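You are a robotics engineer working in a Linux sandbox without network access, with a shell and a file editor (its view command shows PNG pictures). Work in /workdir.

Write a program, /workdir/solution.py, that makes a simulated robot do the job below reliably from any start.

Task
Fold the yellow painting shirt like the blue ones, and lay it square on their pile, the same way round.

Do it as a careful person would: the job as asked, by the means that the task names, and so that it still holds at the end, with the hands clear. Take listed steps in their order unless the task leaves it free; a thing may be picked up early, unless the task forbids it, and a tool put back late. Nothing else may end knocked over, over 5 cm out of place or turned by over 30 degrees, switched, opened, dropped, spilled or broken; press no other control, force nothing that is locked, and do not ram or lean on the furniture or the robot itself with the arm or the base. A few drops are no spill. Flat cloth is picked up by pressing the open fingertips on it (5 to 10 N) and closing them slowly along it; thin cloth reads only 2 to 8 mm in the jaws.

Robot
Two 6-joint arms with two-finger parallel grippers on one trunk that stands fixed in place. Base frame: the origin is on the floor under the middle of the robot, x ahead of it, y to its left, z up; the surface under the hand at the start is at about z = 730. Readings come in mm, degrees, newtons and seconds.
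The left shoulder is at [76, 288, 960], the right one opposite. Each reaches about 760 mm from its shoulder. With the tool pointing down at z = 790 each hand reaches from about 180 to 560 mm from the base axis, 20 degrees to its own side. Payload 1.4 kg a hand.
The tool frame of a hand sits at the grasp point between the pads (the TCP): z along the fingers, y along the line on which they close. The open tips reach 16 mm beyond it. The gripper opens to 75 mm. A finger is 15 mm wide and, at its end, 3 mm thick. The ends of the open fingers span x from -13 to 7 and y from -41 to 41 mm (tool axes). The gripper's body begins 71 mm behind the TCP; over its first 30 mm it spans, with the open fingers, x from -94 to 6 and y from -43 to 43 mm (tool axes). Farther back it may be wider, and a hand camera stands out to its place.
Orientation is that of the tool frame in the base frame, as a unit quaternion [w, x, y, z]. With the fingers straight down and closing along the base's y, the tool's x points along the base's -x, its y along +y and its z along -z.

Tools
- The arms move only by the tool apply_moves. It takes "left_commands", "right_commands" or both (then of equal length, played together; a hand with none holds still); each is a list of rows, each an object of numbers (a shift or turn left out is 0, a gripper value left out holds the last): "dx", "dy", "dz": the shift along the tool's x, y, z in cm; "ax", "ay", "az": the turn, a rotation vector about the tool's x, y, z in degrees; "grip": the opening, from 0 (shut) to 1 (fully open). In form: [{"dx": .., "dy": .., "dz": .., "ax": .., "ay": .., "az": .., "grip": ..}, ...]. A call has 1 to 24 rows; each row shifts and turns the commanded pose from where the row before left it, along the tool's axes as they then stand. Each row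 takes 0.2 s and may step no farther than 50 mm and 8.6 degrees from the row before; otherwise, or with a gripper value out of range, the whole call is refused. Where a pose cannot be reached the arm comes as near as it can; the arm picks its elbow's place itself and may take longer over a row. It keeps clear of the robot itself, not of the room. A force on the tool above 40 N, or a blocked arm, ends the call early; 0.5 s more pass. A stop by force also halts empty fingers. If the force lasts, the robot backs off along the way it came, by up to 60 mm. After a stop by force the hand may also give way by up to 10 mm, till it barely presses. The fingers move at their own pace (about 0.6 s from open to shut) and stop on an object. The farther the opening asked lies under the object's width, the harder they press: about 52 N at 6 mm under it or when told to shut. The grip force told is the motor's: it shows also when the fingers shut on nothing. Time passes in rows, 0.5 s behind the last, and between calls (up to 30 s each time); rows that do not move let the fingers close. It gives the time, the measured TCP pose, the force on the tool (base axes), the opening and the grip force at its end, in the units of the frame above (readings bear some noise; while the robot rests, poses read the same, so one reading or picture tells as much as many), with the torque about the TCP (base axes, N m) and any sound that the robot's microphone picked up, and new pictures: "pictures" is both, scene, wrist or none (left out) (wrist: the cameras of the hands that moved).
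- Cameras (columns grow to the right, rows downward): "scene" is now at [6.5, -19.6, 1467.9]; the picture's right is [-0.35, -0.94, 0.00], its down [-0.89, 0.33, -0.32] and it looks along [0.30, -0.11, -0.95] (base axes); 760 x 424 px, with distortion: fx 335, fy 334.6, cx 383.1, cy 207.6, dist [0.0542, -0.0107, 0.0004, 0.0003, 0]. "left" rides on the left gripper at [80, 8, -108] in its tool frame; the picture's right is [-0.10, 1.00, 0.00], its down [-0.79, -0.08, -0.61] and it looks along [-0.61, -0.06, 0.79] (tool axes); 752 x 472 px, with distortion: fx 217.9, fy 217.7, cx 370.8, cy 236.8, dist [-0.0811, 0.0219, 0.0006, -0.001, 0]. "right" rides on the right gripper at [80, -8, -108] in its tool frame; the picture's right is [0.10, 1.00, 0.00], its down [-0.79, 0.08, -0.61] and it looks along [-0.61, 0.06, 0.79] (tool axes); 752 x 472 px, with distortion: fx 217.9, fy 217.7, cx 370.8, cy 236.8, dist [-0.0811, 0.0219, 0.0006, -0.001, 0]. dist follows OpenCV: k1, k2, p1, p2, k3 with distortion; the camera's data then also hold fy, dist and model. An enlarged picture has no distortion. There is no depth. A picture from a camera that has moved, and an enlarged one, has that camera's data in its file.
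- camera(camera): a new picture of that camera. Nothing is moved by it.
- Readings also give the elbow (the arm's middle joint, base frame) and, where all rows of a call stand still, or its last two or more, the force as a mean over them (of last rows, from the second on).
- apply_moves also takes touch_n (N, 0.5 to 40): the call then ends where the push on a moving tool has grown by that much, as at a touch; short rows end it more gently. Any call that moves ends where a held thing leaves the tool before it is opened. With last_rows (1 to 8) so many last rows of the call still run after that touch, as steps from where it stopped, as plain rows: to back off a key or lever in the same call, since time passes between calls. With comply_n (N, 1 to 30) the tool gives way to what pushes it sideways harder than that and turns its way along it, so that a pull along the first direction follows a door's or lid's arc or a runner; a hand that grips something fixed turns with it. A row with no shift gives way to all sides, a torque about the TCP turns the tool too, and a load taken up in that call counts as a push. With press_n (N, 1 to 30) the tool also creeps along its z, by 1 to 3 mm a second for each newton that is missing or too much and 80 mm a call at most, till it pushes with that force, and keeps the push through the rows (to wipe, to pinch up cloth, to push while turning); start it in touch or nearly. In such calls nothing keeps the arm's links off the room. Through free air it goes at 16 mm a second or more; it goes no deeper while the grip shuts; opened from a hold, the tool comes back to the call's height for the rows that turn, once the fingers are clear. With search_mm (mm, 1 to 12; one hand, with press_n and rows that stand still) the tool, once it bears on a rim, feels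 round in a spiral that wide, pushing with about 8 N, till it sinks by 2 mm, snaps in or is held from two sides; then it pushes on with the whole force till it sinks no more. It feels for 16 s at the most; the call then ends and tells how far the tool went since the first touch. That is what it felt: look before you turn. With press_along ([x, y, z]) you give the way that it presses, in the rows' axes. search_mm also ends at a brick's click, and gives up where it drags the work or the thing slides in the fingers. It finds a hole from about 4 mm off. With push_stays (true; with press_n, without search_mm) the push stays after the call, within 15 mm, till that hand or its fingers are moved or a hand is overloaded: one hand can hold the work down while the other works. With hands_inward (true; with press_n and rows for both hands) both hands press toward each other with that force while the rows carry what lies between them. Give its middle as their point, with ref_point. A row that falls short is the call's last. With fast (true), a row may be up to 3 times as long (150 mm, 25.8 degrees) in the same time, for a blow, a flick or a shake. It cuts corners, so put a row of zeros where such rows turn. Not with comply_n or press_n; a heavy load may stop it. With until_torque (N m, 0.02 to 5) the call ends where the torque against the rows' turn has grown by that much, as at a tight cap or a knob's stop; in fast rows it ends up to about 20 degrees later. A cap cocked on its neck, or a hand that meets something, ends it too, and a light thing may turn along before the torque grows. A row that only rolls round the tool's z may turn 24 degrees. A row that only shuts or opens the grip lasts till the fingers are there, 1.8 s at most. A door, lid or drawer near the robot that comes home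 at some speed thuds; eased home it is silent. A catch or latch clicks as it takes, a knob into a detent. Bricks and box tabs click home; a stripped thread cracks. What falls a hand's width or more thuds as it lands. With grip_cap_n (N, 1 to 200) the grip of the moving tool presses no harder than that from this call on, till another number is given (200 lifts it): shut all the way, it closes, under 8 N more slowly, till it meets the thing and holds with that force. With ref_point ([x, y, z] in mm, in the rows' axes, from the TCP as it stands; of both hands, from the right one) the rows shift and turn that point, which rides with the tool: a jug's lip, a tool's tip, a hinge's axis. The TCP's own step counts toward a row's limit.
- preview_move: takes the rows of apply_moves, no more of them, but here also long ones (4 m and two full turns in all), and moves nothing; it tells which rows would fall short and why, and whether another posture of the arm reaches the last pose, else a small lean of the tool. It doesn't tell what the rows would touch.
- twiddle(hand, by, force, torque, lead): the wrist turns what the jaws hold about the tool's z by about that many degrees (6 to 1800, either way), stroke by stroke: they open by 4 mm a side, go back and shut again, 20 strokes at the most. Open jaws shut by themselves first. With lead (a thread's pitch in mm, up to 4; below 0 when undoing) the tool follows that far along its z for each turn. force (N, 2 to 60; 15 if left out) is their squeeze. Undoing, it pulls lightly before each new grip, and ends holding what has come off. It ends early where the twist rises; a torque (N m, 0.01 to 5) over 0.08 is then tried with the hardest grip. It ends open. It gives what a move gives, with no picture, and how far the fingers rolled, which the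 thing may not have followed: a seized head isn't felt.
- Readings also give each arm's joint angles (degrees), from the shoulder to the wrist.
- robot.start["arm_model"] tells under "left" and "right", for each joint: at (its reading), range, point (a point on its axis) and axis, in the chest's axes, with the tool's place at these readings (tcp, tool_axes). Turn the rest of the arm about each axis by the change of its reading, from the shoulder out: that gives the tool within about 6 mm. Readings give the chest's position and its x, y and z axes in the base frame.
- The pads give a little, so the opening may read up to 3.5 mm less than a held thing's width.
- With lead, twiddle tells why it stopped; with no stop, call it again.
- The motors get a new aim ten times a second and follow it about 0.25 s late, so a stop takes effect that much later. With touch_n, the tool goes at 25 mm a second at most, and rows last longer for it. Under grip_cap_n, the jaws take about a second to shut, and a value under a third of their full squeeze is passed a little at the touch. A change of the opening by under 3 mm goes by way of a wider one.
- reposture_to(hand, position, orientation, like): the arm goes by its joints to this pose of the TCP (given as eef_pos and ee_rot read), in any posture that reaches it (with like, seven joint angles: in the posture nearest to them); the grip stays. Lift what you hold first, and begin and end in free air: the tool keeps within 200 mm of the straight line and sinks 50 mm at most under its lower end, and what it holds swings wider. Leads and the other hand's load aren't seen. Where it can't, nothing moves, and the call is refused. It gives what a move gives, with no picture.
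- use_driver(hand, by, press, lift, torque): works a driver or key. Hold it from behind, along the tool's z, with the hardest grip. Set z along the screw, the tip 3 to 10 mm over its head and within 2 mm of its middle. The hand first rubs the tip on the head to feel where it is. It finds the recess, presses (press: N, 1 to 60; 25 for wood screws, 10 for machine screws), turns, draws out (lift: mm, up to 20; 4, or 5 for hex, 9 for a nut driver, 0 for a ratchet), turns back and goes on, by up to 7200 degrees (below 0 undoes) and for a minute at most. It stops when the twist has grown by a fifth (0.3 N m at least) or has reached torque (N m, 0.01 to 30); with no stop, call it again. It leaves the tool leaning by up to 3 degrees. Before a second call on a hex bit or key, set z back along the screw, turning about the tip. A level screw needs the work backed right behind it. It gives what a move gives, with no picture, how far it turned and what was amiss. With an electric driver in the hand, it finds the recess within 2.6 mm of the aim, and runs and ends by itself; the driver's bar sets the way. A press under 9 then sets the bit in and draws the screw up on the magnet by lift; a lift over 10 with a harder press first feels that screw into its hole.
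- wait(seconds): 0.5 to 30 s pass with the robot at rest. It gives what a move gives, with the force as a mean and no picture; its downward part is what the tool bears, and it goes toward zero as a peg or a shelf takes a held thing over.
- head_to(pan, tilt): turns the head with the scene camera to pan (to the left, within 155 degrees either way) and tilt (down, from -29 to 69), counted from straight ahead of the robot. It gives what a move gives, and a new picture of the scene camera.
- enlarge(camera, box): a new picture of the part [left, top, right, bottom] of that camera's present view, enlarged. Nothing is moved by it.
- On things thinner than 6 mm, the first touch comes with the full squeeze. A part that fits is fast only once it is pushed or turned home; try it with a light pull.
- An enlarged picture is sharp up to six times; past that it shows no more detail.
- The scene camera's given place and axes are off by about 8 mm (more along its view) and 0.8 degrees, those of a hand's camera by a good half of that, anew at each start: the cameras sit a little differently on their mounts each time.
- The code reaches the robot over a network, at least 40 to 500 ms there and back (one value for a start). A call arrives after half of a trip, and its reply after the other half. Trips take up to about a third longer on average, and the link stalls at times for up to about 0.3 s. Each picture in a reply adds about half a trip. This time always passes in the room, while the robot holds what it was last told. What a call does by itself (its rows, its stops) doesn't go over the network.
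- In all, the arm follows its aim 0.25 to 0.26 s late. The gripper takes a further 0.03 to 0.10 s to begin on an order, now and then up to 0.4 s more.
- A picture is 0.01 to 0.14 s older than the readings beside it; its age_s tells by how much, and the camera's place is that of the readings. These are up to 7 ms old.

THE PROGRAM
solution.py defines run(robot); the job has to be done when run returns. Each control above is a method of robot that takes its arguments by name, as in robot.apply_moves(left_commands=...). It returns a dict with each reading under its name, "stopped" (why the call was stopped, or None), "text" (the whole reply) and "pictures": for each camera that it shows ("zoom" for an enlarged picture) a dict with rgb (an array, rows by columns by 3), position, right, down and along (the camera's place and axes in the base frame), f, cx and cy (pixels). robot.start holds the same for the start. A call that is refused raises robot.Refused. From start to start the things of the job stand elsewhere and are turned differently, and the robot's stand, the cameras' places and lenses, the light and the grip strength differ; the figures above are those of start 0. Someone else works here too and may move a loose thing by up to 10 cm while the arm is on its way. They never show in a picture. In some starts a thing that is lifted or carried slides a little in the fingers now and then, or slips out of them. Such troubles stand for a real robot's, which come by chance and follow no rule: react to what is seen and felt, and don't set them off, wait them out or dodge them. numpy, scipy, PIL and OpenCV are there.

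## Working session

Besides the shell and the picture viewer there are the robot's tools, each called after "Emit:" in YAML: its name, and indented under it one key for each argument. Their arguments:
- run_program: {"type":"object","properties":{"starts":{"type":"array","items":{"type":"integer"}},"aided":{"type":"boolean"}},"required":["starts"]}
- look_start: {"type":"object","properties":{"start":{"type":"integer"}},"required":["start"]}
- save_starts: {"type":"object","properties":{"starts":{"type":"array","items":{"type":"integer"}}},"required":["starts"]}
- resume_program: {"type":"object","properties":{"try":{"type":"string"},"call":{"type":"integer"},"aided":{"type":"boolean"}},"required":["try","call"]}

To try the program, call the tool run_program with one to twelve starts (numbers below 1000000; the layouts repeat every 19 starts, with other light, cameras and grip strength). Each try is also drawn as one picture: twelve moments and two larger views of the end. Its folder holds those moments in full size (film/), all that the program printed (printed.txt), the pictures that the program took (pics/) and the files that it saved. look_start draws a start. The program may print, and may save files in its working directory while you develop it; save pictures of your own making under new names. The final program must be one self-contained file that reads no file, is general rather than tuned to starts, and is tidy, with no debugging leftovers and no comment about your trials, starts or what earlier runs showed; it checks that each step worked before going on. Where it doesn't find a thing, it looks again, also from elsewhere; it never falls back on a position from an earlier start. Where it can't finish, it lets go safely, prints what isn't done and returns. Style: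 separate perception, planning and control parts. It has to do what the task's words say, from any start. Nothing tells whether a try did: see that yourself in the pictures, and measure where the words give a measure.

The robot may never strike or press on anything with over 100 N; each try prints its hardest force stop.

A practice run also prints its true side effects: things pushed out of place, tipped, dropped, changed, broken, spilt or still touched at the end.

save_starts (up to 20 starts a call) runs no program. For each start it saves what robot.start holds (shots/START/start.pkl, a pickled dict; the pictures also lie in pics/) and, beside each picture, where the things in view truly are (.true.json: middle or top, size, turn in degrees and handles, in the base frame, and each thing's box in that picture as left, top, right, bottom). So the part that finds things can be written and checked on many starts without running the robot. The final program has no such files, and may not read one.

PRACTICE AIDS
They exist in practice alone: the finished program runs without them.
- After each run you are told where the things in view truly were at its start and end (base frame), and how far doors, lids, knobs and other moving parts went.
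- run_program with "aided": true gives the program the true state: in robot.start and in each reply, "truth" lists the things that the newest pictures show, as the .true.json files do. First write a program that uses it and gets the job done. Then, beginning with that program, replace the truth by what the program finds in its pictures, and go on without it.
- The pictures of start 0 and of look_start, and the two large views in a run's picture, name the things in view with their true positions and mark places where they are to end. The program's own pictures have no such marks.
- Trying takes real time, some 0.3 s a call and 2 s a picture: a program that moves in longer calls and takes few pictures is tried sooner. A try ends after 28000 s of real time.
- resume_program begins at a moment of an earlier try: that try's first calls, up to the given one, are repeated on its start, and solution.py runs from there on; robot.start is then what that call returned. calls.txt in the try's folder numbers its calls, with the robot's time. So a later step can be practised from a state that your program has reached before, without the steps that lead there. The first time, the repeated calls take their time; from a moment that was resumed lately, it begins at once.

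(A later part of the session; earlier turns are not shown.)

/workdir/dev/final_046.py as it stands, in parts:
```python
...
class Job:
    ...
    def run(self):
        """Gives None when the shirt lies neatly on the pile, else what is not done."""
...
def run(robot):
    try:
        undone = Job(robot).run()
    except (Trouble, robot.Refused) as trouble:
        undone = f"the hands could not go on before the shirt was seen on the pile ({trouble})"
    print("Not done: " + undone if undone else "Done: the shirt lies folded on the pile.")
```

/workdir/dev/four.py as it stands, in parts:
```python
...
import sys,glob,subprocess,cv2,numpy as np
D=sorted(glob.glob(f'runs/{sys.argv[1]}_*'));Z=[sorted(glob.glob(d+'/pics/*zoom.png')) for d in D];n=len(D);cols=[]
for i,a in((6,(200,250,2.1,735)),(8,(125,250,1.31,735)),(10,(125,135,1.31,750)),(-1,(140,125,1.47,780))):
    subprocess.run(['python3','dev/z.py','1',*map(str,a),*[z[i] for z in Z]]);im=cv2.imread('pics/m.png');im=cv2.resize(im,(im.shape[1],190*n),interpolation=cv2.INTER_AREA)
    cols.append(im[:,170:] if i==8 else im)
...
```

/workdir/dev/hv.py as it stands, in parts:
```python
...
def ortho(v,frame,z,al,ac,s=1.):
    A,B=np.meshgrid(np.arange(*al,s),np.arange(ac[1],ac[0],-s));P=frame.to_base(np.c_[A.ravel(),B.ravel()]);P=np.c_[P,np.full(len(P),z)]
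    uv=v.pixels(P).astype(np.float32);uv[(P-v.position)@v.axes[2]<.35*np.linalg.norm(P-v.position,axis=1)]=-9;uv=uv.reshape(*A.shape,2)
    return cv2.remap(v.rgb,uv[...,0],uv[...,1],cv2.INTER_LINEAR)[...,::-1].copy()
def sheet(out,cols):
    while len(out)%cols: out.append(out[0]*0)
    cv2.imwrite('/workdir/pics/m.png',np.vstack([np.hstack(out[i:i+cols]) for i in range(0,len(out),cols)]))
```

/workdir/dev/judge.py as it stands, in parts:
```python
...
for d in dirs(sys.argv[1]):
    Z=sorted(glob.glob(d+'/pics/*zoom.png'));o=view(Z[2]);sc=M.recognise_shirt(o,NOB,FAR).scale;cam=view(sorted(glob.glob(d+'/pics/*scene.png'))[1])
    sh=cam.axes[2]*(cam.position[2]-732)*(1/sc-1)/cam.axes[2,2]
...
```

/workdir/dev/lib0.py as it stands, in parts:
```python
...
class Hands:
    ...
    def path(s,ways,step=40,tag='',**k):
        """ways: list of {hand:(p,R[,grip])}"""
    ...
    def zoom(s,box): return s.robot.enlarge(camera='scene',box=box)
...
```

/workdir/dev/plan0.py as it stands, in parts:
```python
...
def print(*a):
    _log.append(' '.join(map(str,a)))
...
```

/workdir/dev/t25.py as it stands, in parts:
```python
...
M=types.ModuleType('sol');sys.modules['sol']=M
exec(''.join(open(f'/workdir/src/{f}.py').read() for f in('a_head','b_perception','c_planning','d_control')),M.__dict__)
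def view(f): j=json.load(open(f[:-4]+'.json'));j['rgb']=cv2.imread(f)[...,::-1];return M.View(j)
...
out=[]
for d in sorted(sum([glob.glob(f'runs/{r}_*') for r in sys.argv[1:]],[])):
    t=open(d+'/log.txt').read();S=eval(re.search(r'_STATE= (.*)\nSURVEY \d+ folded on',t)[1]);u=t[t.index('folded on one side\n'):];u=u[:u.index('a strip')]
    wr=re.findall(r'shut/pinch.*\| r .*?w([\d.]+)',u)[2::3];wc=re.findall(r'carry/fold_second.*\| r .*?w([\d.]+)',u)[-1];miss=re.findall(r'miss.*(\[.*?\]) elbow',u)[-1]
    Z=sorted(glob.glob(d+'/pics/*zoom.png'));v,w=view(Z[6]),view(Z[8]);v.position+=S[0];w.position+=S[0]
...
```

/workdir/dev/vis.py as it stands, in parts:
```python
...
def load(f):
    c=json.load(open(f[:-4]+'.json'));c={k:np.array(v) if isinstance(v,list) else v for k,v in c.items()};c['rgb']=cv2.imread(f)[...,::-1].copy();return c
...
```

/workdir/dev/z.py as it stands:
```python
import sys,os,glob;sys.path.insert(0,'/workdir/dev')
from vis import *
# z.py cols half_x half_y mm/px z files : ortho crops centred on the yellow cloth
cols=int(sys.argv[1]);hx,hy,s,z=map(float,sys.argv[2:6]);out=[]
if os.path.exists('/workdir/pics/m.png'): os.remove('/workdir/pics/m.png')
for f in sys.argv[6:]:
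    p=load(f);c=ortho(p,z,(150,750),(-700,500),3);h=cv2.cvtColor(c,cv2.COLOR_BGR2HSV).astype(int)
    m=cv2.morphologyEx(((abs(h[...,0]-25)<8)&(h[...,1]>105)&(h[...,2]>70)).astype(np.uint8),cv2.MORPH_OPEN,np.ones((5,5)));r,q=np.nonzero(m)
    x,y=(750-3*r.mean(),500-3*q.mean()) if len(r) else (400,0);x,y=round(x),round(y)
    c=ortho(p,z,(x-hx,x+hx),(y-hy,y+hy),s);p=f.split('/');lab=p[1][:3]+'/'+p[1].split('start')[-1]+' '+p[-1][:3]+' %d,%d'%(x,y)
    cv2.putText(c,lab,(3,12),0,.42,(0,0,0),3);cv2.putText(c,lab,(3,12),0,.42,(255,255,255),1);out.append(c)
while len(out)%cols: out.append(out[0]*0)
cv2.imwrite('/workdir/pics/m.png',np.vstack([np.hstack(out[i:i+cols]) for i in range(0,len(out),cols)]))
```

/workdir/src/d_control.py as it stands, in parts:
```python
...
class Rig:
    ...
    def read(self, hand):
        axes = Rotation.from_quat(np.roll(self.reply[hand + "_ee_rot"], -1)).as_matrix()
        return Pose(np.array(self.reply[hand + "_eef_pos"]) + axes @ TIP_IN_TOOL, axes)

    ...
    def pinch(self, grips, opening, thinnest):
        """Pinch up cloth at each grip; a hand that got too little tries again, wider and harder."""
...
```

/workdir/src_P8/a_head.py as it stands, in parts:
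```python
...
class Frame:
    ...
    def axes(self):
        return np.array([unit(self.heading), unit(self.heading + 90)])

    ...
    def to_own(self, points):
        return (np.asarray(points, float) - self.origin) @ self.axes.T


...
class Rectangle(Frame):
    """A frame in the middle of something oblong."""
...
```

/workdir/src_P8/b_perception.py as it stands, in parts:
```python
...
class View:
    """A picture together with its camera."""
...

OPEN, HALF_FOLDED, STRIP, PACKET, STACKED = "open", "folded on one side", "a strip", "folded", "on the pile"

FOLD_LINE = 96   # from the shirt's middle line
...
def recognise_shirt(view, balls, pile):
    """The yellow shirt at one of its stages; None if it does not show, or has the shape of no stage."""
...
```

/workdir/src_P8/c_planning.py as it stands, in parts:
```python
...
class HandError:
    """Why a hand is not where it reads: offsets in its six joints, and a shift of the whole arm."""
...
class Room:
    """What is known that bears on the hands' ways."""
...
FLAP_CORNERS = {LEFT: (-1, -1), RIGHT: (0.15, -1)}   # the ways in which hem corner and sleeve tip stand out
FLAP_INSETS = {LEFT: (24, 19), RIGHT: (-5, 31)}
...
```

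View /workdir/pics/m.png

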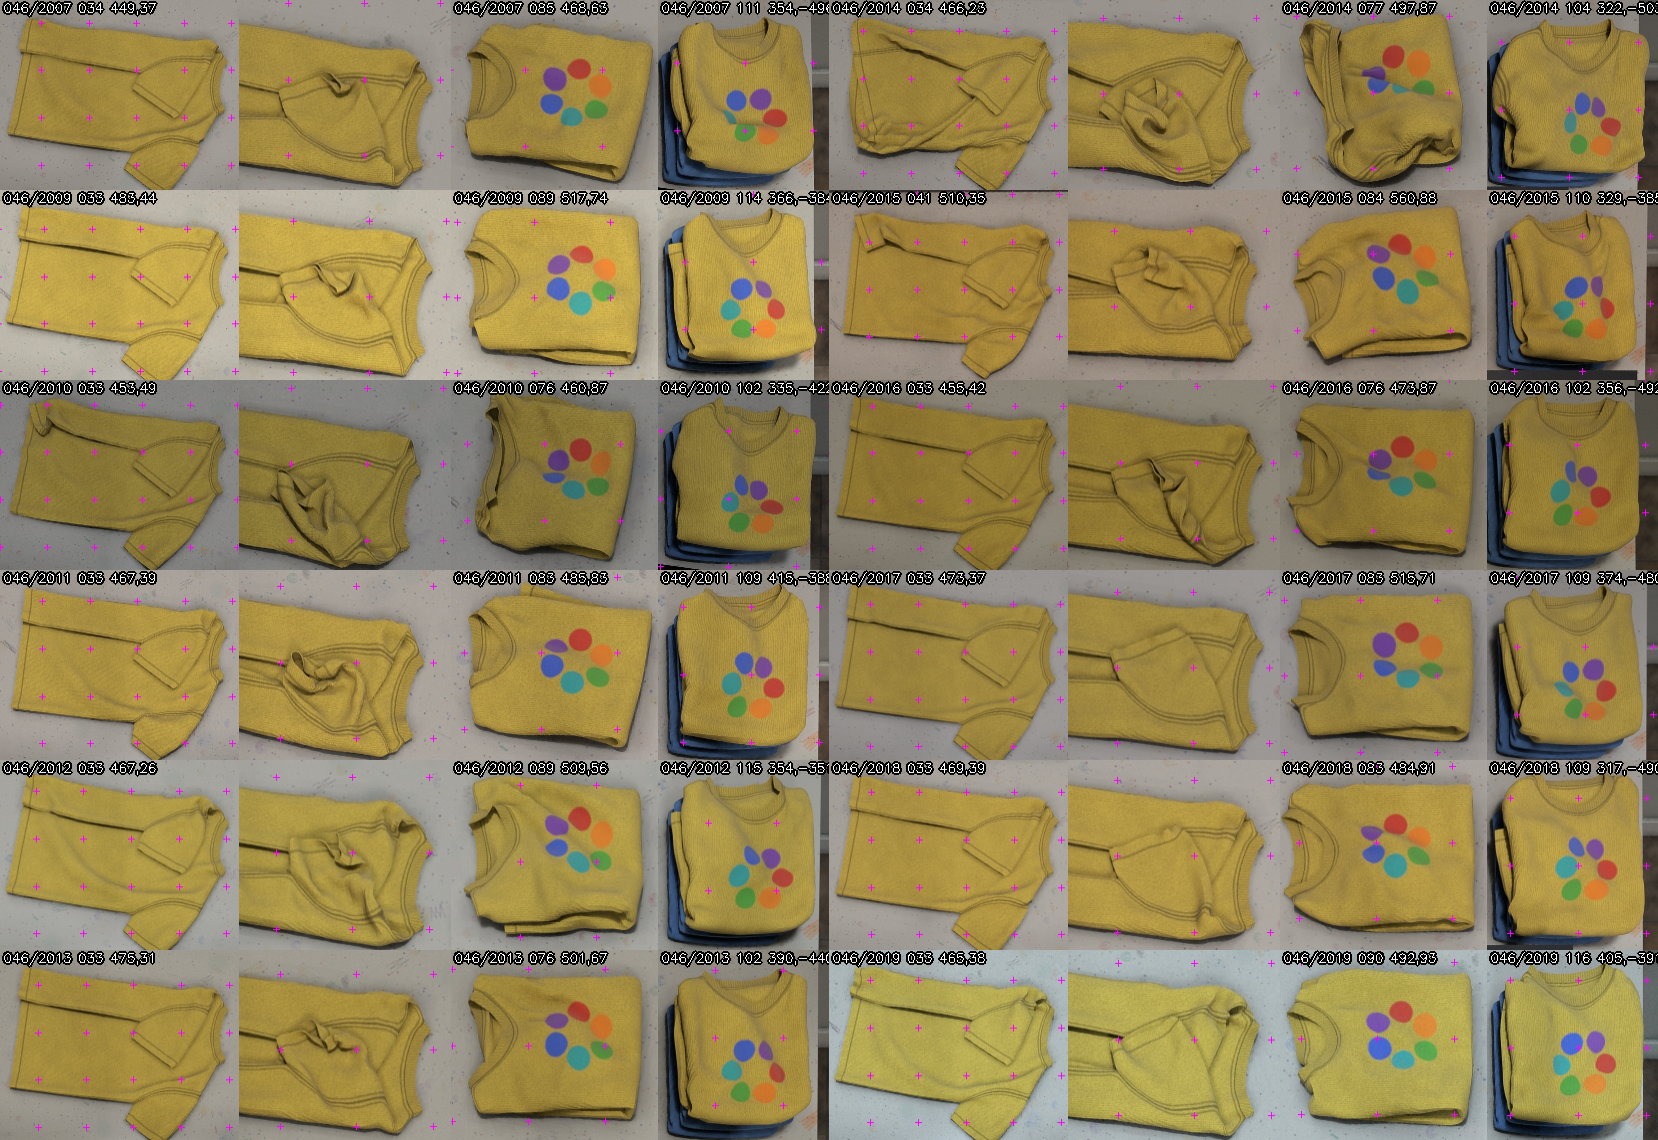

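```bash
cd /workdir && cat > dev/strips.py <<'E'
import sys,glob,subprocess,cv2,numpy as np
rows=[]
for r in sys.argv[1:]:
    Z=[sorted(glob.glob(d+'/pics/*zoom.png')) for d in sorted(glob.glob(f'runs/{r}_*'))]
    subprocess.run(['python3','dev/z.py','1','120','250','1.6','735',*[z[8] for z in Z]]);im=cv2.imread('pics/m.png')[:,165:300].copy();T=np.split(im,len(Z))
    for t,z in zip(T,Z): cv2.putText(t,r+'/'+z[0].split('start')[1].split('/')[0],(2,11),0,.4,(0,0,255),1)
    rows.append(np.hstack(T))
cv2.imwrite('pics/m.png',np.vstack(rows))
E
python3 dev/strips.py 026 027 028 029 030 031 036 046; diff dev/final_036.py dev/final_046.py | head -150
```

```text
19a20
> from scipy.spatial.distance import cdist
488a490
> ARMS_APART = np.array([36, 27])   # the room wanted between the arms: truly, and as they read
616a619,623
>     def arm(self, hand, true):
>         """The balls of an arm, as it truly stands and as the robot takes it to stand; and its joints' margin."""
>         arms = [Postures(hand, pose.tip, pose.axes) for pose in (true, self.errors[hand].as_read(true))]
>         return np.stack([arm.balls for arm in arms], 1), np.min([arm.margin for arm in arms], 0)
> 
654,658c661,663
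<         true, pile = Pose(key.tip, tool_axes(key.yaw, self.leans)), room.pile
<         read = room.errors[hand].as_read(true)
<         arm, arm_as_read = Postures(hand, true.tip, true.axes), Postures(hand, read.tip, read.axes)
<         self.balls = balls = arm.balls
<         off_trunk = np.minimum(trunk_distance(balls), trunk_distance(arm_as_read.balls))
---
>         self.balls, margin = room.arm(hand, Pose(key.tip, tool_axes(key.yaw, self.leans)))
>         balls, pile = self.balls[:, 0], room.pile
>         off_trunk = trunk_distance(self.balls).min(1)
663c668
<         self.costs = (crowding(np.minimum(arm.margin, arm_as_read.margin), 12, 2)
---
>         self.costs = (crowding(margin, 12, 2)
671,672c676,678
<     gaps = np.linalg.norm(balls[:, :, None] - other_balls, axis=3) - RADII[:, None] - RADII
<     return crowding(gaps.min((1, 2)), 36, 6)
---
>     gaps = [cdist(own.reshape(-1, 3), other).reshape(len(own), -1) - np.add.outer(RADII, RADII).ravel()
>             for own, other in zip(balls.swapaxes(0, 1), other_balls)]
>     return crowding(np.min(gaps, 2).T, ARMS_APART, 6).max(1)
684c690
<         stances.append(sorted(found, key=lambda stance: stance[0])[:160])
---
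>         stances.append(sorted(found, key=lambda stance: stance[0])[:320])
710c716
<              else [Postures(hand, now[hand].tip, now[hand].axes).balls[0]] * len(keys) for hand in BOTH}
---
>              else [room.arm(hand, now[hand])[0][0]] * len(keys) for hand in BOTH}
774c780
<                     0.3 * twist ** 2 + (along - places[0]) ** 2) for along in places for twist in TWISTS]
---
>                     (twist / 5.7) ** 4 + (along - places[0]) ** 2) for along in places for twist in TWISTS]
851,852c857,859
< # The way over: from the hem, how high, and the share of the hands' turn. The hem is sighted after the second.
< CROSS_WAY = ((230, 130, 0.3), (120, 124, 0.7), (62, 85, 1), (-19, 28, 1))
---
> # The way over: from the hem, how high, the share of the hands' turn, and how much lower the right hand goes,
> # so that the loose sleeve under it has no room to fall open. The hem is sighted after the second place.
> CROSS_WAY = ((240, 98, 0.3, 32), (120, 90, 0.7, 40), (55, 76, 1, 20), (-18, 32, 1, 0))
876,879c883,887
<     def turned(self, hand, along, height, share):
<         (first, last), grip = SHOULDER_YAWS[hand], self.grips[hand]
<         place = self.hem.to_base((along, self.places[hand][1] + SIDES[hand] * SHOULDER_SPREAD))
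<         return Key(at(place, CLOTH_Z + height), grip.yaw + share * (last - first),
---
>     def turned(self, hand, along, height, share=0, tilt=0):
>         (first, last), grip, side = SHOULDER_YAWS[hand], self.grips[hand], SIDES[hand]
>         spread = SHOULDER_SPREAD - tilt ** 2 / 4 / np.linalg.norm(self.places[RIGHT] - self.places[LEFT])
>         place = self.hem.to_base((along, self.places[hand][1] + side * spread))
>         return Key(at(place, CLOTH_Z + height - side * tilt / 2), grip.yaw + share * (last - first),
882c890
<     def over(self, along, height, share):
---
>     def over(self, along, height, share, tilt):
885c893
<         return {hand: self.turned(hand, self.drawn + along + middle - place[0], height, share)
---
>         return {hand: self.turned(hand, self.drawn + along + middle - place[0], height, share, tilt)
889c897
<         along = [{hand: self.turned(hand, place[0] + farther, height, 0) for hand, place in self.places.items()}
---
>         along = [{hand: self.turned(hand, place[0] + farther, height) for hand, place in self.places.items()}
961a970
> PINCH_DEMANDS = (1, 0.93, 0.86, 0.75)   # for each attempt, the share of the wanted thickness that will do
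1131c1140
<         for attempt in range(4):
---
>         for attempt, share in enumerate(PINCH_DEMANDS):
1134c1143
<             grips = {hand: key for hand, key in grips.items() if self.opening(hand) < thinnest[hand] - 0.2 * attempt}
---
>             grips = {hand: key for hand, key in grips.items() if self.opening(hand) < share * thinnest[hand]}
1174c1183
< PINCHES = {OPEN: (40, {LEFT: 2.6, RIGHT: 2.1}), HALF_FOLDED: (40, {LEFT: 1.4, RIGHT: 1.4}),
---
> PINCHES = {OPEN: (40, {LEFT: 2.75, RIGHT: 2.75}), HALF_FOLDED: (40, {LEFT: 1.4, RIGHT: 1.4}),
```

View /workdir/pics/m.png

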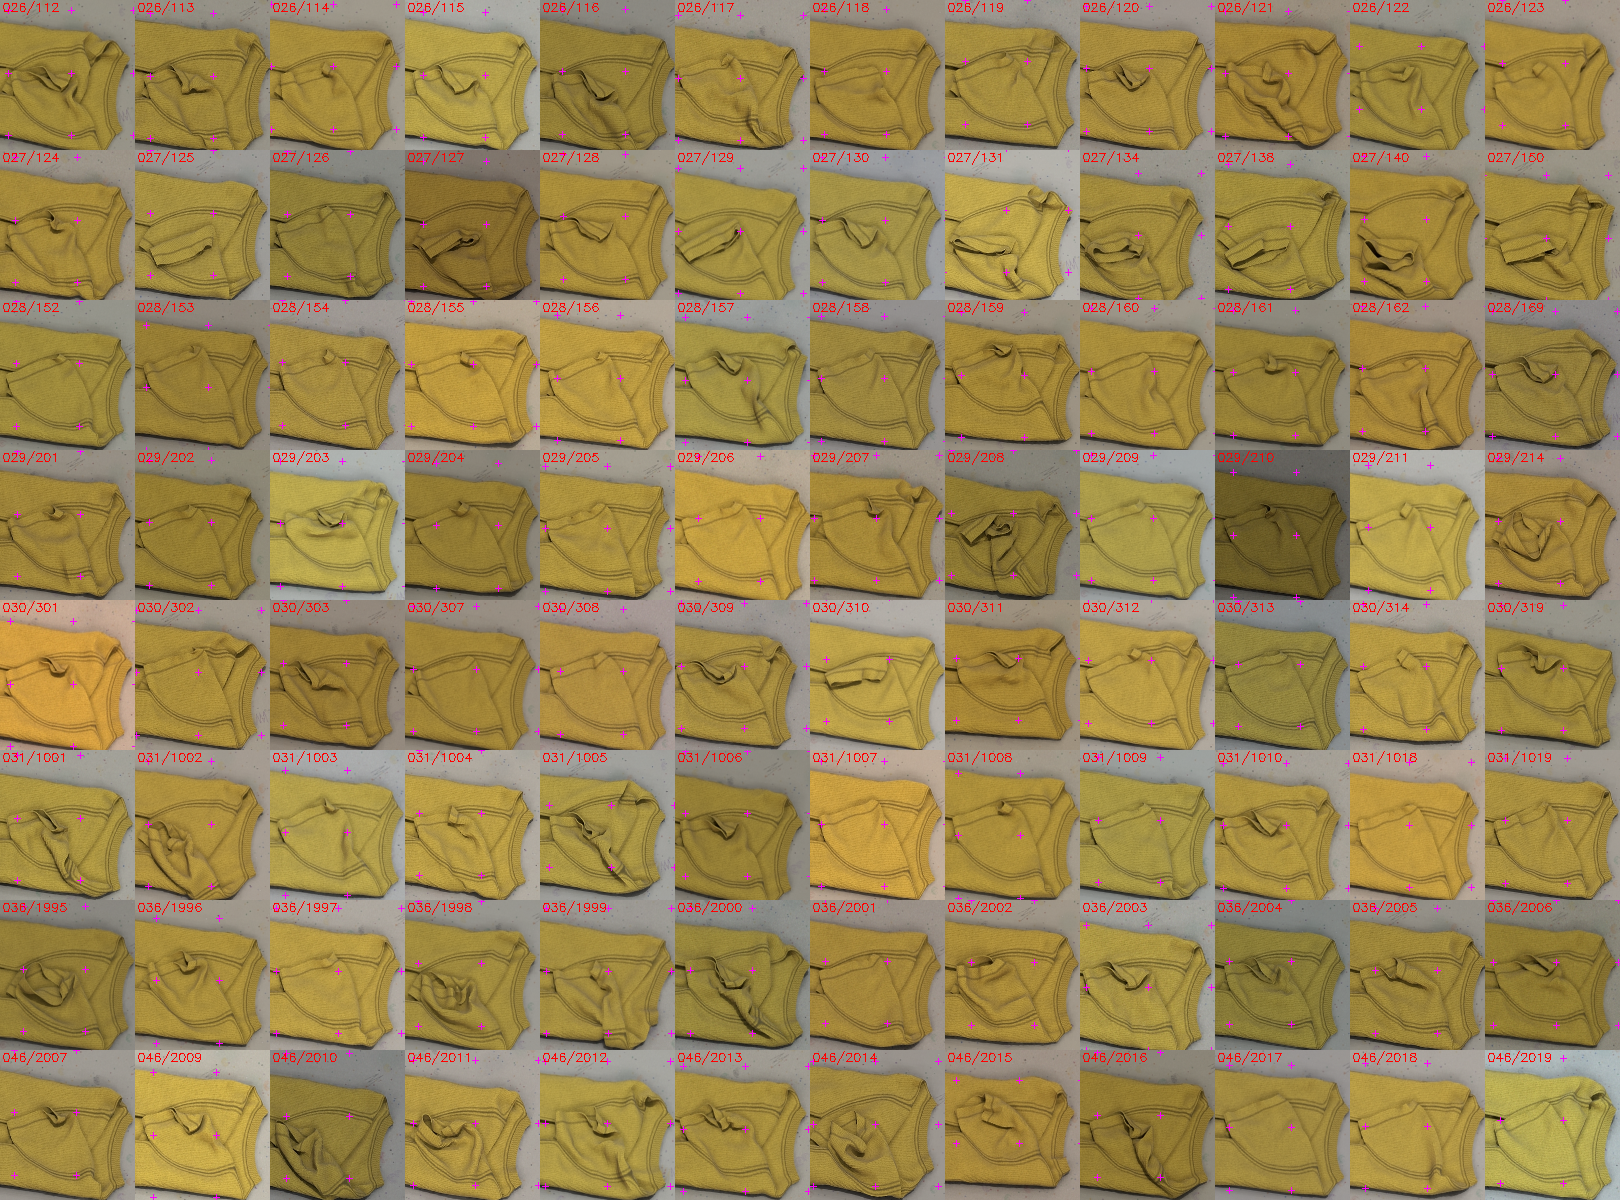

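```bash
cd /workdir && diff runs/030_start301/solution.py dev/final_031.py | cut -c1-170; echo =========; diff dev/final_031.py dev/final_036.py | cut -c1-170
```

```text
336,338c336,341
< # The cut as it lies after the first fold, and the heights of the cloth's rim at each stage.
< FOLD_LINE = 96
< HALF_FOLDED_CUT = np.vstack([[(0, FOLD_LINE - 4), (428, FOLD_LINE - 4)], SHIRT_CUT[5:]])
---
> FOLD_LINE = 96   # from the shirt's middle line
> 
> # How the stages look: the area they cover, their outline or size, and the heights of the cloth's rim.
> LEAST_AREAS = {OPEN: 132e3, HALF_FOLDED: 86e3, STRIP: 60e3, PACKET: 24e3}
> CUTS = {OPEN: SHIRT_CUT, HALF_FOLDED: np.vstack([[(0, FOLD_LINE - 4), (428, FOLD_LINE - 4)], SHIRT_CUT[5:]])}
> SIZES = {STRIP: (425, 180), PACKET: (220, 185)}
356c359
<     """The yellow shirt at one of its stages, or None."""
---
>     """The yellow shirt at one of its stages; None if it does not show, or has the shape of no stage."""
358c361,362
<     if seen is None or seen.area < 24e3:
---
>     stage = seen and next((stage for stage, area in LEAST_AREAS.items() if seen.area > area), None)
>     if stage is None:
360,363c364,366
<     if seen.area > 86e3:
<         stage, cut = (OPEN, SHIRT_CUT) if seen.area > 132e3 else (HALF_FOLDED, HALF_FOLDED_CUT)
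<         frame, scale, fitting = fit_cut(cut, seen.open_rim(view, balls))
<         outline = frame.to_base(cut * scale) if stage == OPEN and fitting > 0.95 else seen.outline
---
>     if stage in CUTS:
>         frame, scale, fitting = fit_cut(CUTS[stage], seen.open_rim(view, balls))
>         outline = frame.to_base(SHIRT_CUT * scale) if stage == OPEN and fitting > 0.95 else seen.outline
366,369c369
<     if seen.area > 60e3:
<         shape = find_cloth(view, YELLOW_HUE, RIM_HEIGHTS[STRIP])
<         return Shirt(STRIP, shape, fit_rectangle(shape, -90), view, balls)
<     shape = find_cloth(view, YELLOW_HUE, RIM_HEIGHTS[STACKED if pile.beyond(seen.middle) < 10 else PACKET])
---
>     shape = find_cloth(view, YELLOW_HUE, RIM_HEIGHTS[STACKED if pile.beyond(seen.middle) < 10 else stage])
371,372c371,376
<     heading = np.interp(to_go, (0, 320), (pile.heading, 80))   # the packet turns on its way to the pile
<     return Shirt(STACKED if to_go < 45 else PACKET, shape, fit_rectangle(shape, heading), view, balls)
---
>     on_its_way = np.interp(to_go, (0, 320), (pile.heading, 80))   # the packet turns on its way to the pile
>     frame = fit_rectangle(shape, -90 if stage == STRIP else on_its_way)
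>     if to_go < 45:
>         return Shirt(STACKED, shape, frame, view, balls)
>     misfit = abs(np.subtract(SIZES[stage], (frame.length, frame.width))).max()
>     return Shirt(stage, shape, frame, view, balls) if misfit < 60 else None
793a798
> FLAP_SLACK = 6   # a corner that falls shorter than this is tucked under, and is not carried so far
811a817
>         last -= np.clip(self.places[hand][1] - first - FLAP_SLACK, 0, 25)
838c844
< CROSS_WAY = ((230, 130, 0.3), (120, 124, 0.7), (62, 85, 1), (-14, 28, 1))
---
> CROSS_WAY = ((230, 130, 0.3), (120, 124, 0.7), (62, 85, 1), (-19, 28, 1))
1309,1397d1314
< 
< 
< # ---------------- development wrapper
< np.set_printoptions(precision=1,suppress=True,linewidth=200)
< _LOG=[]
< def _log(*a): _LOG.append(' '.join(map(str,a)))
< _HEM=[(174.5,-93.5),(185,96),(240.5,8.5),(258.5,13.5),(209,-4),(258,85.5),(198.5,-24),(189,70.5),(230,50.5),(187.5,108),(219,135.5),(212.5,54),(215,-93),(183,181),(241,
< class _Spy:
<     def __init__(s,r): s.r=r;s.start=r.start;s.Refused=r.Refused;s.n=0;s.T=[]
<     def __getattr__(s,name):
<         def f(**k):
<             import sys
<             r=getattr(s.r,name)(**k);s.n+=1;fr=sys._getframe(1);tags=[]
<             while fr and len(tags)<7: tags.append(fr.f_code.co_name);fr=fr.f_back
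<             tags=[t for t in tags if t not in('play','go_through','follow','run','<dictcomp>','<genexpr>','<listcomp>','_pr','_l','_s')][:2]
<             if name=='apply_moves':
<                 _log(s.n,'%.0fs'%r['t'],'/'.join(tags),*[f"| {h[0]} {np.round(r[h+'_eef_pos'])} F{np.round(r[h+'_contact_force'])} w{r[h+'_width']}" for h in BOTH if h+
<                 for l in r['text'].split('\n'):
<                     if not l.startswith(('t:','left_','right_','chest','head pan','right joints','left joints','pictures','stops so far')): _log('      >',l[:200])
<             if name=='enlarge':
<                 for t in r.get('truth',[]):
<                     if 'yellow' in t['name']: s.T.append((s.n,t,[(u['centre'][:2],u['yaw']) for u in r['truth'] if 'folded' in u['name'] and u['centre'][2]>750]))
<             return r
<         return f
< def _wrap(name,show):
<     g=globals()[name]
<     def f(*a,**k):
<         r=g(*a,**k);_log('    ',name,show(r,*a));return r
<     globals()[name]=f
< _wrap('locate_hand',lambda r,v,g,*a:'%s %s q%.2f'%(r[0].tip-g.tip,Rotation.from_matrix(r[0].axes@g.axes.T).as_rotvec(degrees=True),r[1]))
< _wrap('fit_rectangle',lambda r,s,*a:'%s %s h%.1f %.0fx%.0f'%('Y' if s.hue==YELLOW_HUE else 'B',r.origin,r.heading,r.length,r.width))
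< _wrap('fit_cut',lambda r,*a:'%s h%.1f s%.3f q%.2f'%(r[0].origin,r[0].heading,r[1],r[2]))
< _wrap('camera_shift',lambda r,*a:r)
< _survey=Job.survey
< _STATE=None
< def _s(self,*a):
<     global _STATE
<     r=self.rig
<     if _STATE:
<         r.scene_shift=np.array(_STATE[0])
<         for h,v in zip(BOTH,_STATE[1]): e=r.errors[h];e.causes,e.camera=map(np.array,v);e.known=True;e.spread=np.diag([.2]*6+[1]*3)**2
<         _STATE=None
<     v=_survey(self,*a)
<     try: _log('_STATE=',[r.scene_shift.round(1).tolist(),[[e.causes.round(2).tolist(),e.camera.round(1).tolist()] for e in r.errors.values()]])
<     except Exception: pass
<     if v: _log('SURVEY',r.robot.n,v.stage)
<     return v
< Job.survey=_s
< _lg=Rig.let_go;_PICS=True
< def _l(self,*a,**k):
<     if _PICS:
<         for h in BOTH: self.robot.camera(camera=h)
<         _log('HELD',self.robot.n)
<     return _lg(self,*a,**k)
< Rig.let_go=_l
< _pd=Rig.put_down
< def _p(self):
<     import sys;_log('TROUBLE',sys.exc_info()[1]);return _pd(self)
< Rig.put_down=_p
< _SEEN=[];_sight=Rig.sight;_lh=locate_hand;_CUR={}
< def _sg(self,hand,shape,pressed=None):
<     _CUR.update(q=self.reply[hand+'_joint angles'],hand=hand,shape=shape,read=self.read(hand),pressed=pressed);return _sight(self,hand,shape)
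< def locate_hand(view,guess,shape,balls,doubt):
<     r=_lh(view,guess,shape,balls,doubt);v=dict(view.__dict__);v['rgb']=cv2.imencode('.png',view.rgb)[1]
<     _SEEN.append(dict(q=_CUR['q'],hand=_CUR['hand'],pressed=_CUR['pressed'],read=(_CUR['read'].tip,_CUR['read'].axes),view=v,guess=(guess.tip,guess.axes),shape=(shape.h
< Rig.sight=_sg
< _pf=Rig.touch
< def _pr(self,grips,*a):
<     r=_pf(self,grips,*a);_log('     miss',*[(self.true(h).tip-k.tip) for h,k in grips.items()],'elbow',*[self.reply[h+'_joint angles'][3] for h in grips]);return r
< Rig.touch=_pr
< _wrap('fit_trailing',lambda r,g,rim:'%s n%d %s'%(r,len(rim),(g.origin,round(g.heading,1),round(g.length),round(g.width))))
< _wrap('recognise_shirt',lambda r,*a:r and (r.stage,int(r.shape.area)))
< _run=run
< def run(robot):
<     import pickle,traceback
<     y=[t for t in robot.start.get('truth',[]) if 'yellow' in t['name']]
<     if y:
<         lay=int(np.linalg.norm(np.array(_HEM)-np.mean(y[0]['own_corners'][:2],0)[:2],axis=1).argmin());v=_VARIANTS.get(lay,{});globals().update(v);_log('layout',lay)
<     spy=_Spy(robot)
<     try: _run(spy)
<     except Exception: _log(traceback.format_exc());print(traceback.format_exc()[-300:])
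<     finally:
<         if hasattr(robot,'twiddle'): open('log.txt','w').write('\n'.join(_LOG)+'\n');pickle.dump(spy.T,open('truth.pkl','wb'));pickle.dump(_SEEN,open('seen.pkl','wb'))
< _wrap('side_edges',lambda r,*a:r)
< def _le(r,pile,view):
<     b=find_cloth(view,BLUE_HUE,PILE_HEIGHTS)
<     return 'none' if b is None else '%s area %d %s'%(r,b.area,np.percentile(pile.beyond(b.outline),(90,100)))
< _wrap('lies_elsewhere',_le)
< _VARIANTS={}
=========
107a108,110
>     def shifted(self, shift):
>         return Pose(self.tip + shift, self.axes)
> 
109c112
<         return Pose(self.tip + (0, 0, height), self.axes)
---
>         return self.shifted((0, 0, height))
633a637,641
> def trunk_distance(points):
>     """How far points are from the plate and from all that is under it."""
>     return np.linalg.norm(points - np.clip(points, PLATE[0] * [1, 1, 0], PLATE[1]), axis=-1)
> 
> 
648c656
<         arm = Postures(hand, true.tip, true.axes)
---
>         arm, arm_as_read = Postures(hand, true.tip, true.axes), Postures(hand, read.tip, read.axes)
650c658
<         off_plate = np.linalg.norm(balls - np.clip(balls, PLATE[0] * [1, 1, 0], PLATE[1]), axis=2)
---
>         off_trunk = np.minimum(trunk_distance(balls), trunk_distance(arm_as_read.balls))
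655,656c663,664
<         self.costs = (crowding(np.minimum(arm.margin, Postures(hand, read.tip, read.axes).margin), 12, 2)
<                       + crowding((off_plate - RADII).min(1), 28, 4) + crowding((off_table - RADII).min(1), 22, 4)
---
>         self.costs = (crowding(np.minimum(arm.margin, arm_as_read.margin), 12, 2)
>                       + crowding((off_trunk - RADII).min(1), 28, 4) + crowding((off_table - RADII).min(1), 22, 4)
951a960
> OFF_TRUNK = (70, 0, 30)
1076a1086
>         """Take the hands out of the view; if they are hindered, by way of a place farther from the trunk."""
1078c1088,1093
<         if away:
---
>         if not away:
>             return
>         try:
>             self.travel(away)
>         except Trouble:
>             self.go_through({hand: [self.told[hand], self.told[hand].shifted(OFF_TRUNK)] for hand in away}, 20)
1085c1100
<             self.go_through({hand: [self.told[hand], replace(self.told[hand], tip=self.told[hand].tip + 0.8 * lag)]
---
>             self.go_through({hand: [self.told[hand], self.told[hand].shifted(0.8 * lag)]
1313c1328
<         undone = f"the shirt is not on the pile, for the hands could not go on ({trouble})"
---
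>         undone = f"the hands could not go on before the shirt was seen on the pile ({trouble})"
```

```bash
cd /workdir && cat > dev/t26.py <<'E'
import sys,types,glob,re,json,os,cv2,numpy as np
np.set_printoptions(precision=0,suppress=True,linewidth=250)
M=types.ModuleType('sol');sys.modules['sol']=M
exec(''.join(open(f'/workdir/src/{f}.py').read() for f in('a_head','b_perception','c_planning','d_control')),M.__dict__)
def view(f): j=json.load(open(f[:-4]+'.json'));j['rgb']=cv2.imread(f)[...,::-1];return M.View(j)
sys.path.insert(0,'dev');from hv import ortho,sheet
out=[];NOB=np.array([[0,0,0,1.]]);P=M.Rectangle(np.array([350,-450.]),0,215,180)
for d in sorted(sum([glob.glob(f'runs/{r}_*') for r in sys.argv[1:]],[])):
    Z=sorted(glob.glob(d+'/pics/*zoom.png'));v,w=view(Z[6]),view(Z[8]);sc=M.recognise_shirt(view(Z[2]),NOB,P).scale;cam=view(sorted(glob.glob(d+'/pics/*scene.png'))[1])
    sh=cam.axes[2]*(cam.position[2]-732)*(1/sc-1)/cam.axes[2,2];v.position+=sh;w.position+=sh
    room=M.Room({h:M.HandError(h) for h in M.BOTH},P);s=M.recognise_shirt(v,NOB,P);rim=s.frame.to_own(s.shape.outline);tip=rim[(rim@M.FLAP_CORNERS['right']).argmax()]
    A=ortho(v,s.frame,734,(225,425),(-275,-125),1.4);q=tip+M.FLAP_INSETS['right'];cv2.circle(A,(int((q[0]-225)/1.4),int((-125-q[1])/1.4)),2,(255,0,255),-1)
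    im=np.vstack([A,ortho(w,s.frame,738,(235,435),(-100,85),1.4)]);x=''
    if os.path.exists(d+'/log.txt'):
        t=open(d+'/log.txt').read();u=t[t.index('folded on one side\n'):];u=u[:u.index('a strip')];x=' '.join(re.findall(r'shut/pinch.*\| r .*?w([\d.]+)',u)[2::3])
    for i,l in enumerate((d[5:8]+'/'+d.split('start')[1],'%d %s'%(tip[1]+250,x))): cv2.putText(im,l,(2,12+13*i),0,.42,(0,0,0),1)
    out.append(im)
sheet(out,12)
E
python3 dev/t26.py 029 030 031 036 046
```

```text
(no output)
```

View /workdir/pics/m.png

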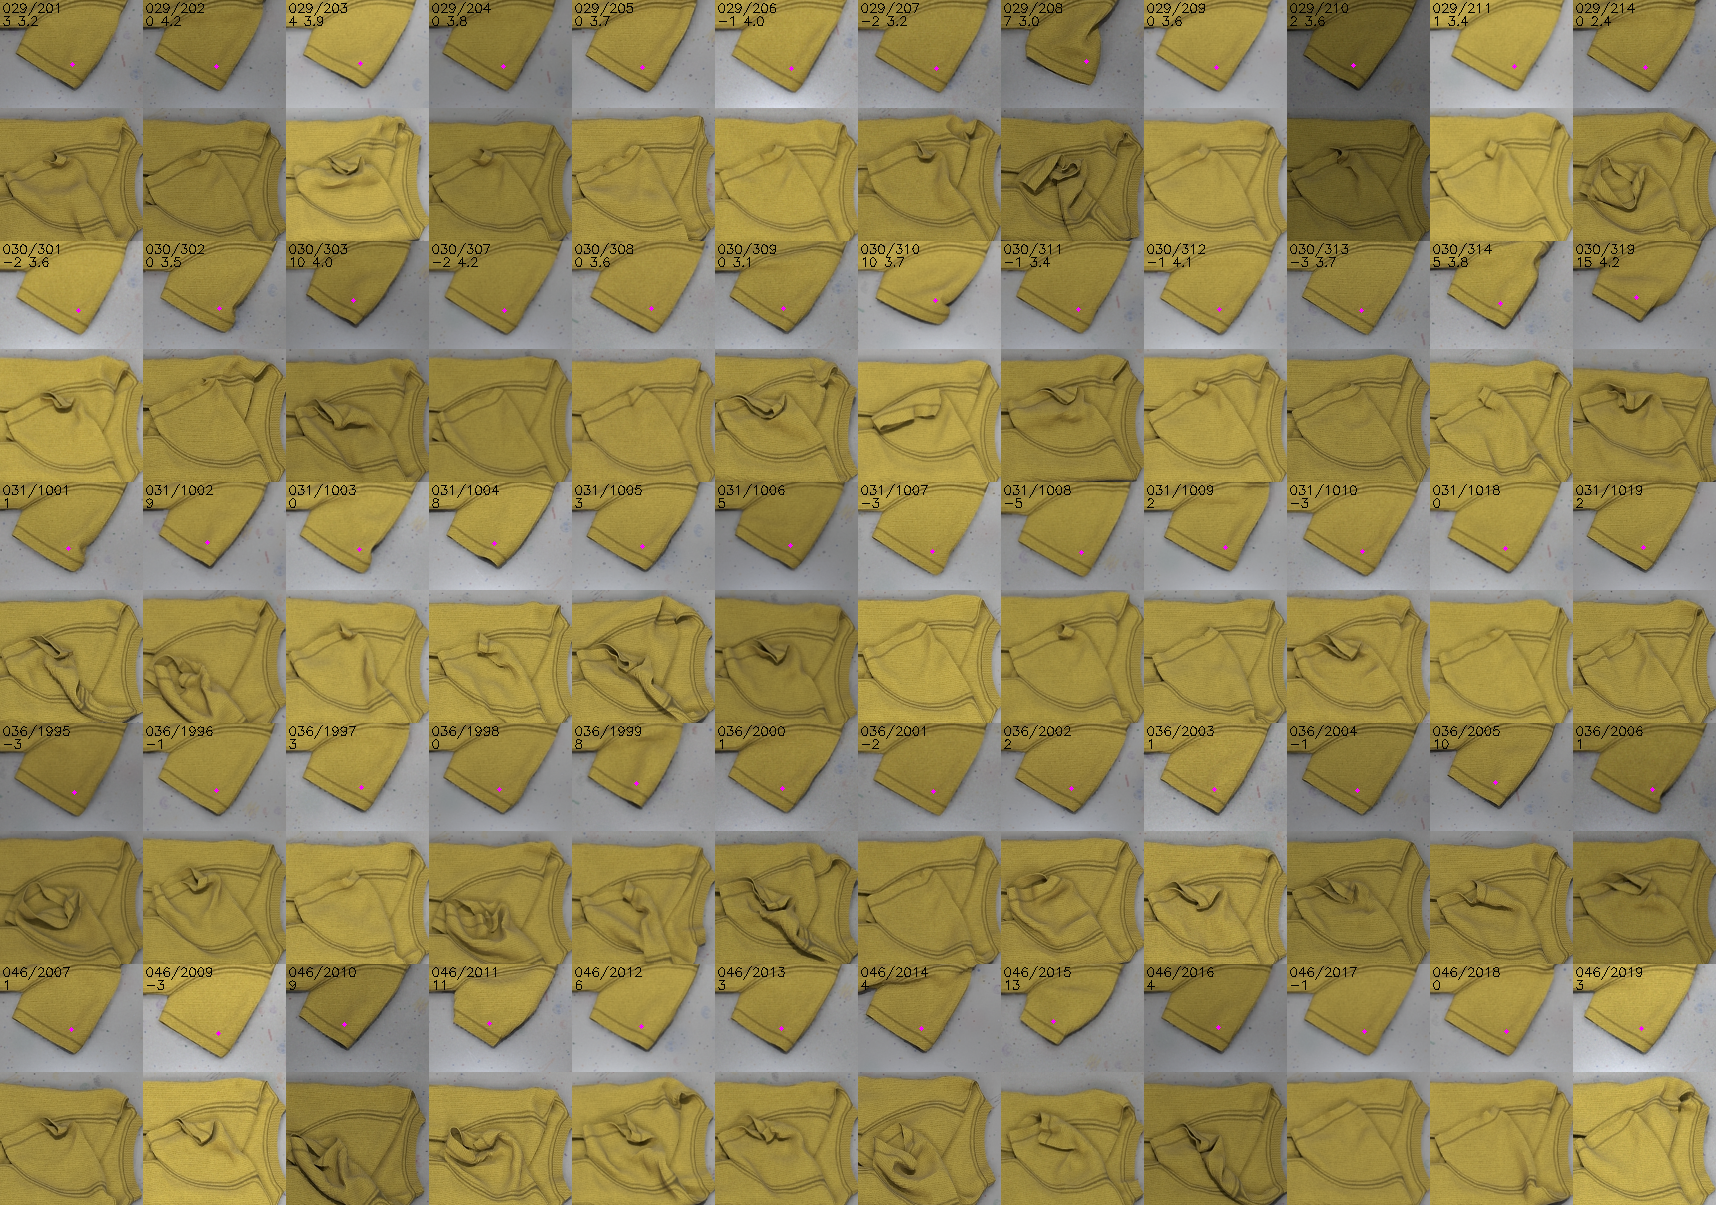

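```bash
cd /workdir && for d in runs/0*; do grep -h -E "self.shut\(|def pinch|PINCH_FORCE *=" $d/solution.py 2>/dev/null | sed "s|^ *|${d:5:3} |" | cut -c1-140; done | sort -u | awk '{k=$0;sub(/^[0-9]+ /,"",k)} !(k in s){s[k];print}'; cat > dev/t27.py <<'E'
import sys,glob,re,numpy as np
D={}
for d in sorted(sum([glob.glob(f'runs/{r}_*') for r in sys.argv[1:]],[])):
    t=open(d+'/log.txt').read()
    for st in ('open','folded on one side','a strip','folded'):
        m=list(re.finditer(r'SURVEY \d+ %s\n'%st,t))
        if not m: continue
        L=[l for l in t[m[-1].end():].split('\n') if 'shut/pinch' in l][:3]
        if len(L)<3: continue
        for h in 'lr':
            r=[re.search(r'\| %s \[(.*?)\] F\[(.*?)\] w([\d.]+)'%h,l) for l in L]
            if None in r: continue
            D.setdefault((st,h),[]).append((float(r[2][3]),(float(r[0][2].split()[2])+float(r[1][2].split()[2]))/2,d[5:8]+'/'+d[14:]))
for k,v in D.items():
    w,f=np.array([x[:2] for x in v]).T
    print(k,len(w),'w pct',np.percentile(w,(0,5,10,25,50,75,100)).round(1),'F',np.percentile(f,(5,50,95)),'corr %.2f'%np.corrcoef(w,f)[0,1],'thin:',*['%s:%.1f@%.0f'%(x[2],x[0],x[1]) for x in sorted(v)[:5]])
E
python3 dev/t27.py 028 029 030 032 040 045
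```

```text
005 def pinch(H,t,opening=.55,depth=10,n=5,z=732,pic=None,hover=60):
006 def pinch2(H,t,opening=.5,z=732,depth=10,pic=None):
007 def pinch3(H,t,opening=.5,z=732,force=7,pic=None,pref={}):
009 def pinch(self, grips, opening, thinnest):
009 self.shut(self.press(grips, wide, 7 + attempt), wide)
021 def pinch(self, grips, shape, opening, thinnest):
021 self.shut(self.place_fingers(grips, shape, wide), wide, 7 + attempt)
023 self.shut(self.touch(grips, wide), wide, 7 + attempt)
('open', 'l') 72 w pct [2.4 3.  3.2 3.6 4.  4.2 4.5] F [3.275 5.    6.5  ] corr -0.13 thin: 045/138:2.4@5 040/496:2.8@6 045/496:2.8@6 030/307:2.9@6 029/214:3.1@5
('open', 'r') 72 w pct [2.5 2.9 2.9 3.2 3.4 3.5 4.1] F [5.  6.5 7.5] corr -0.18 thin: 045/131:2.5@7 040/131:2.7@6 045/406:2.8@6 032/406:2.8@8 028/162:2.9@6
('folded on one side', 'l') 72 w pct [2.7 3.1 3.2 3.3 3.7 4.1 4.6] F [4.5   5.5   7.225] corr 0.10 thin: 040/504:2.7@5 032/401:3.0@5 032/400:3.0@6 045/496:3.1@4 040/131:3.1@6
('folded on one side', 'r') 72 w pct [2.  2.4 3.  3.2 3.6 3.8 4.2] F [4.  5.5 6.5] corr 0.08 thin: 032/402:2.0@5 029/214:2.4@4 045/502:2.4@4 040/502:2.4@6 040/125:2.4@6
('a strip', 'l') 72 w pct [0.  1.8 1.8 2.1 2.8 3.2 4.8] F [4.275 5.75  7.   ] corr -0.12 thin: 028/156:0.0@6 032/405:0.0@6 029/211:1.5@8 045/501:1.8@4 029/203:1.8@5
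('a strip', 'r') 72 w pct [1.8 2.4 2.8 3.1 3.6 3.8 5.8] F [5.5 7.  8. ] corr 0.01 thin: 030/310:1.8@8 030/308:2.2@4 030/313:2.2@8 045/504:2.4@6 032/400:2.4@7
('folded', 'l') 72 w pct [5.1 6.  6.2 6.7 7.2 7.5 8.3] F [4.5 6.  7. ] corr 0.13 thin: 045/496:5.1@4 040/512:5.4@6 030/312:5.4@6 032/406:6.0@4 040/138:6.0@6
('folded', 'r') 72 w pct [3.7 4.6 4.8 5.3 6.2 6.9 8.4] F [5.  6.5 7.5] corr -0.22 thin: 028/154:3.7@7 045/512:4.0@7 040/496:4.2@7 028/169:4.5@6 029/210:4.6@6
```

```bash
cd /workdir && cmp solution.py dev/final_046.py && echo same && wc -l solution.py && awk 'length>120' solution.py | wc -l && ls && ls dev | head -100
```

```text
same
1338 solution.py
0
dev
pics
runs
shots
solution.py
src
src_F
src_P1
src_P2
src_P3
src_P4
src_P5
src_P6
src_P7
src_P7_before
src_P8
src_P8_before
start0
all.sh
build.sh
c22.py
cal.py
camerr.py
cr.py
dry.py
dry2.py
dryall.sh
dryflow.py
e1.py
e10.py
e2.py
e3.py
e4.py
e5.py
e6.py
e7.py
e8.py
e9.py
ed.py
f22.py
fin.py
final_031.py
final_036.py
final_046.py
four.py
g22.py
held.py
hv.py
ik.py
judge.py
kin.py
lib0.py
lv.py
m.py
mod.py
o.py
ov.py
p1.py
p2.py
p3.py
pc.py
pick.sh
plan0.py
re20.py
seen.py
selfc.py
selffit.py
st.py
strips.py
sz.py
t1.py
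t10.py
t11.py
t12.py
t13.py
t14.py
t15.py
t16.py
t17.py
t18.py
t19.py
t2.py
t20.py
t21.py
t22.py
t23.py
t24.py
t25.py
t26.py
t27.py
t3.py
t4.py
t5.py
t6.py
t7.py
t8.py
t9.py
tail.py
three.sh
tr.py
var.py
var21.py
vis.py
w.py
w.sh
xf.py
z.py
```

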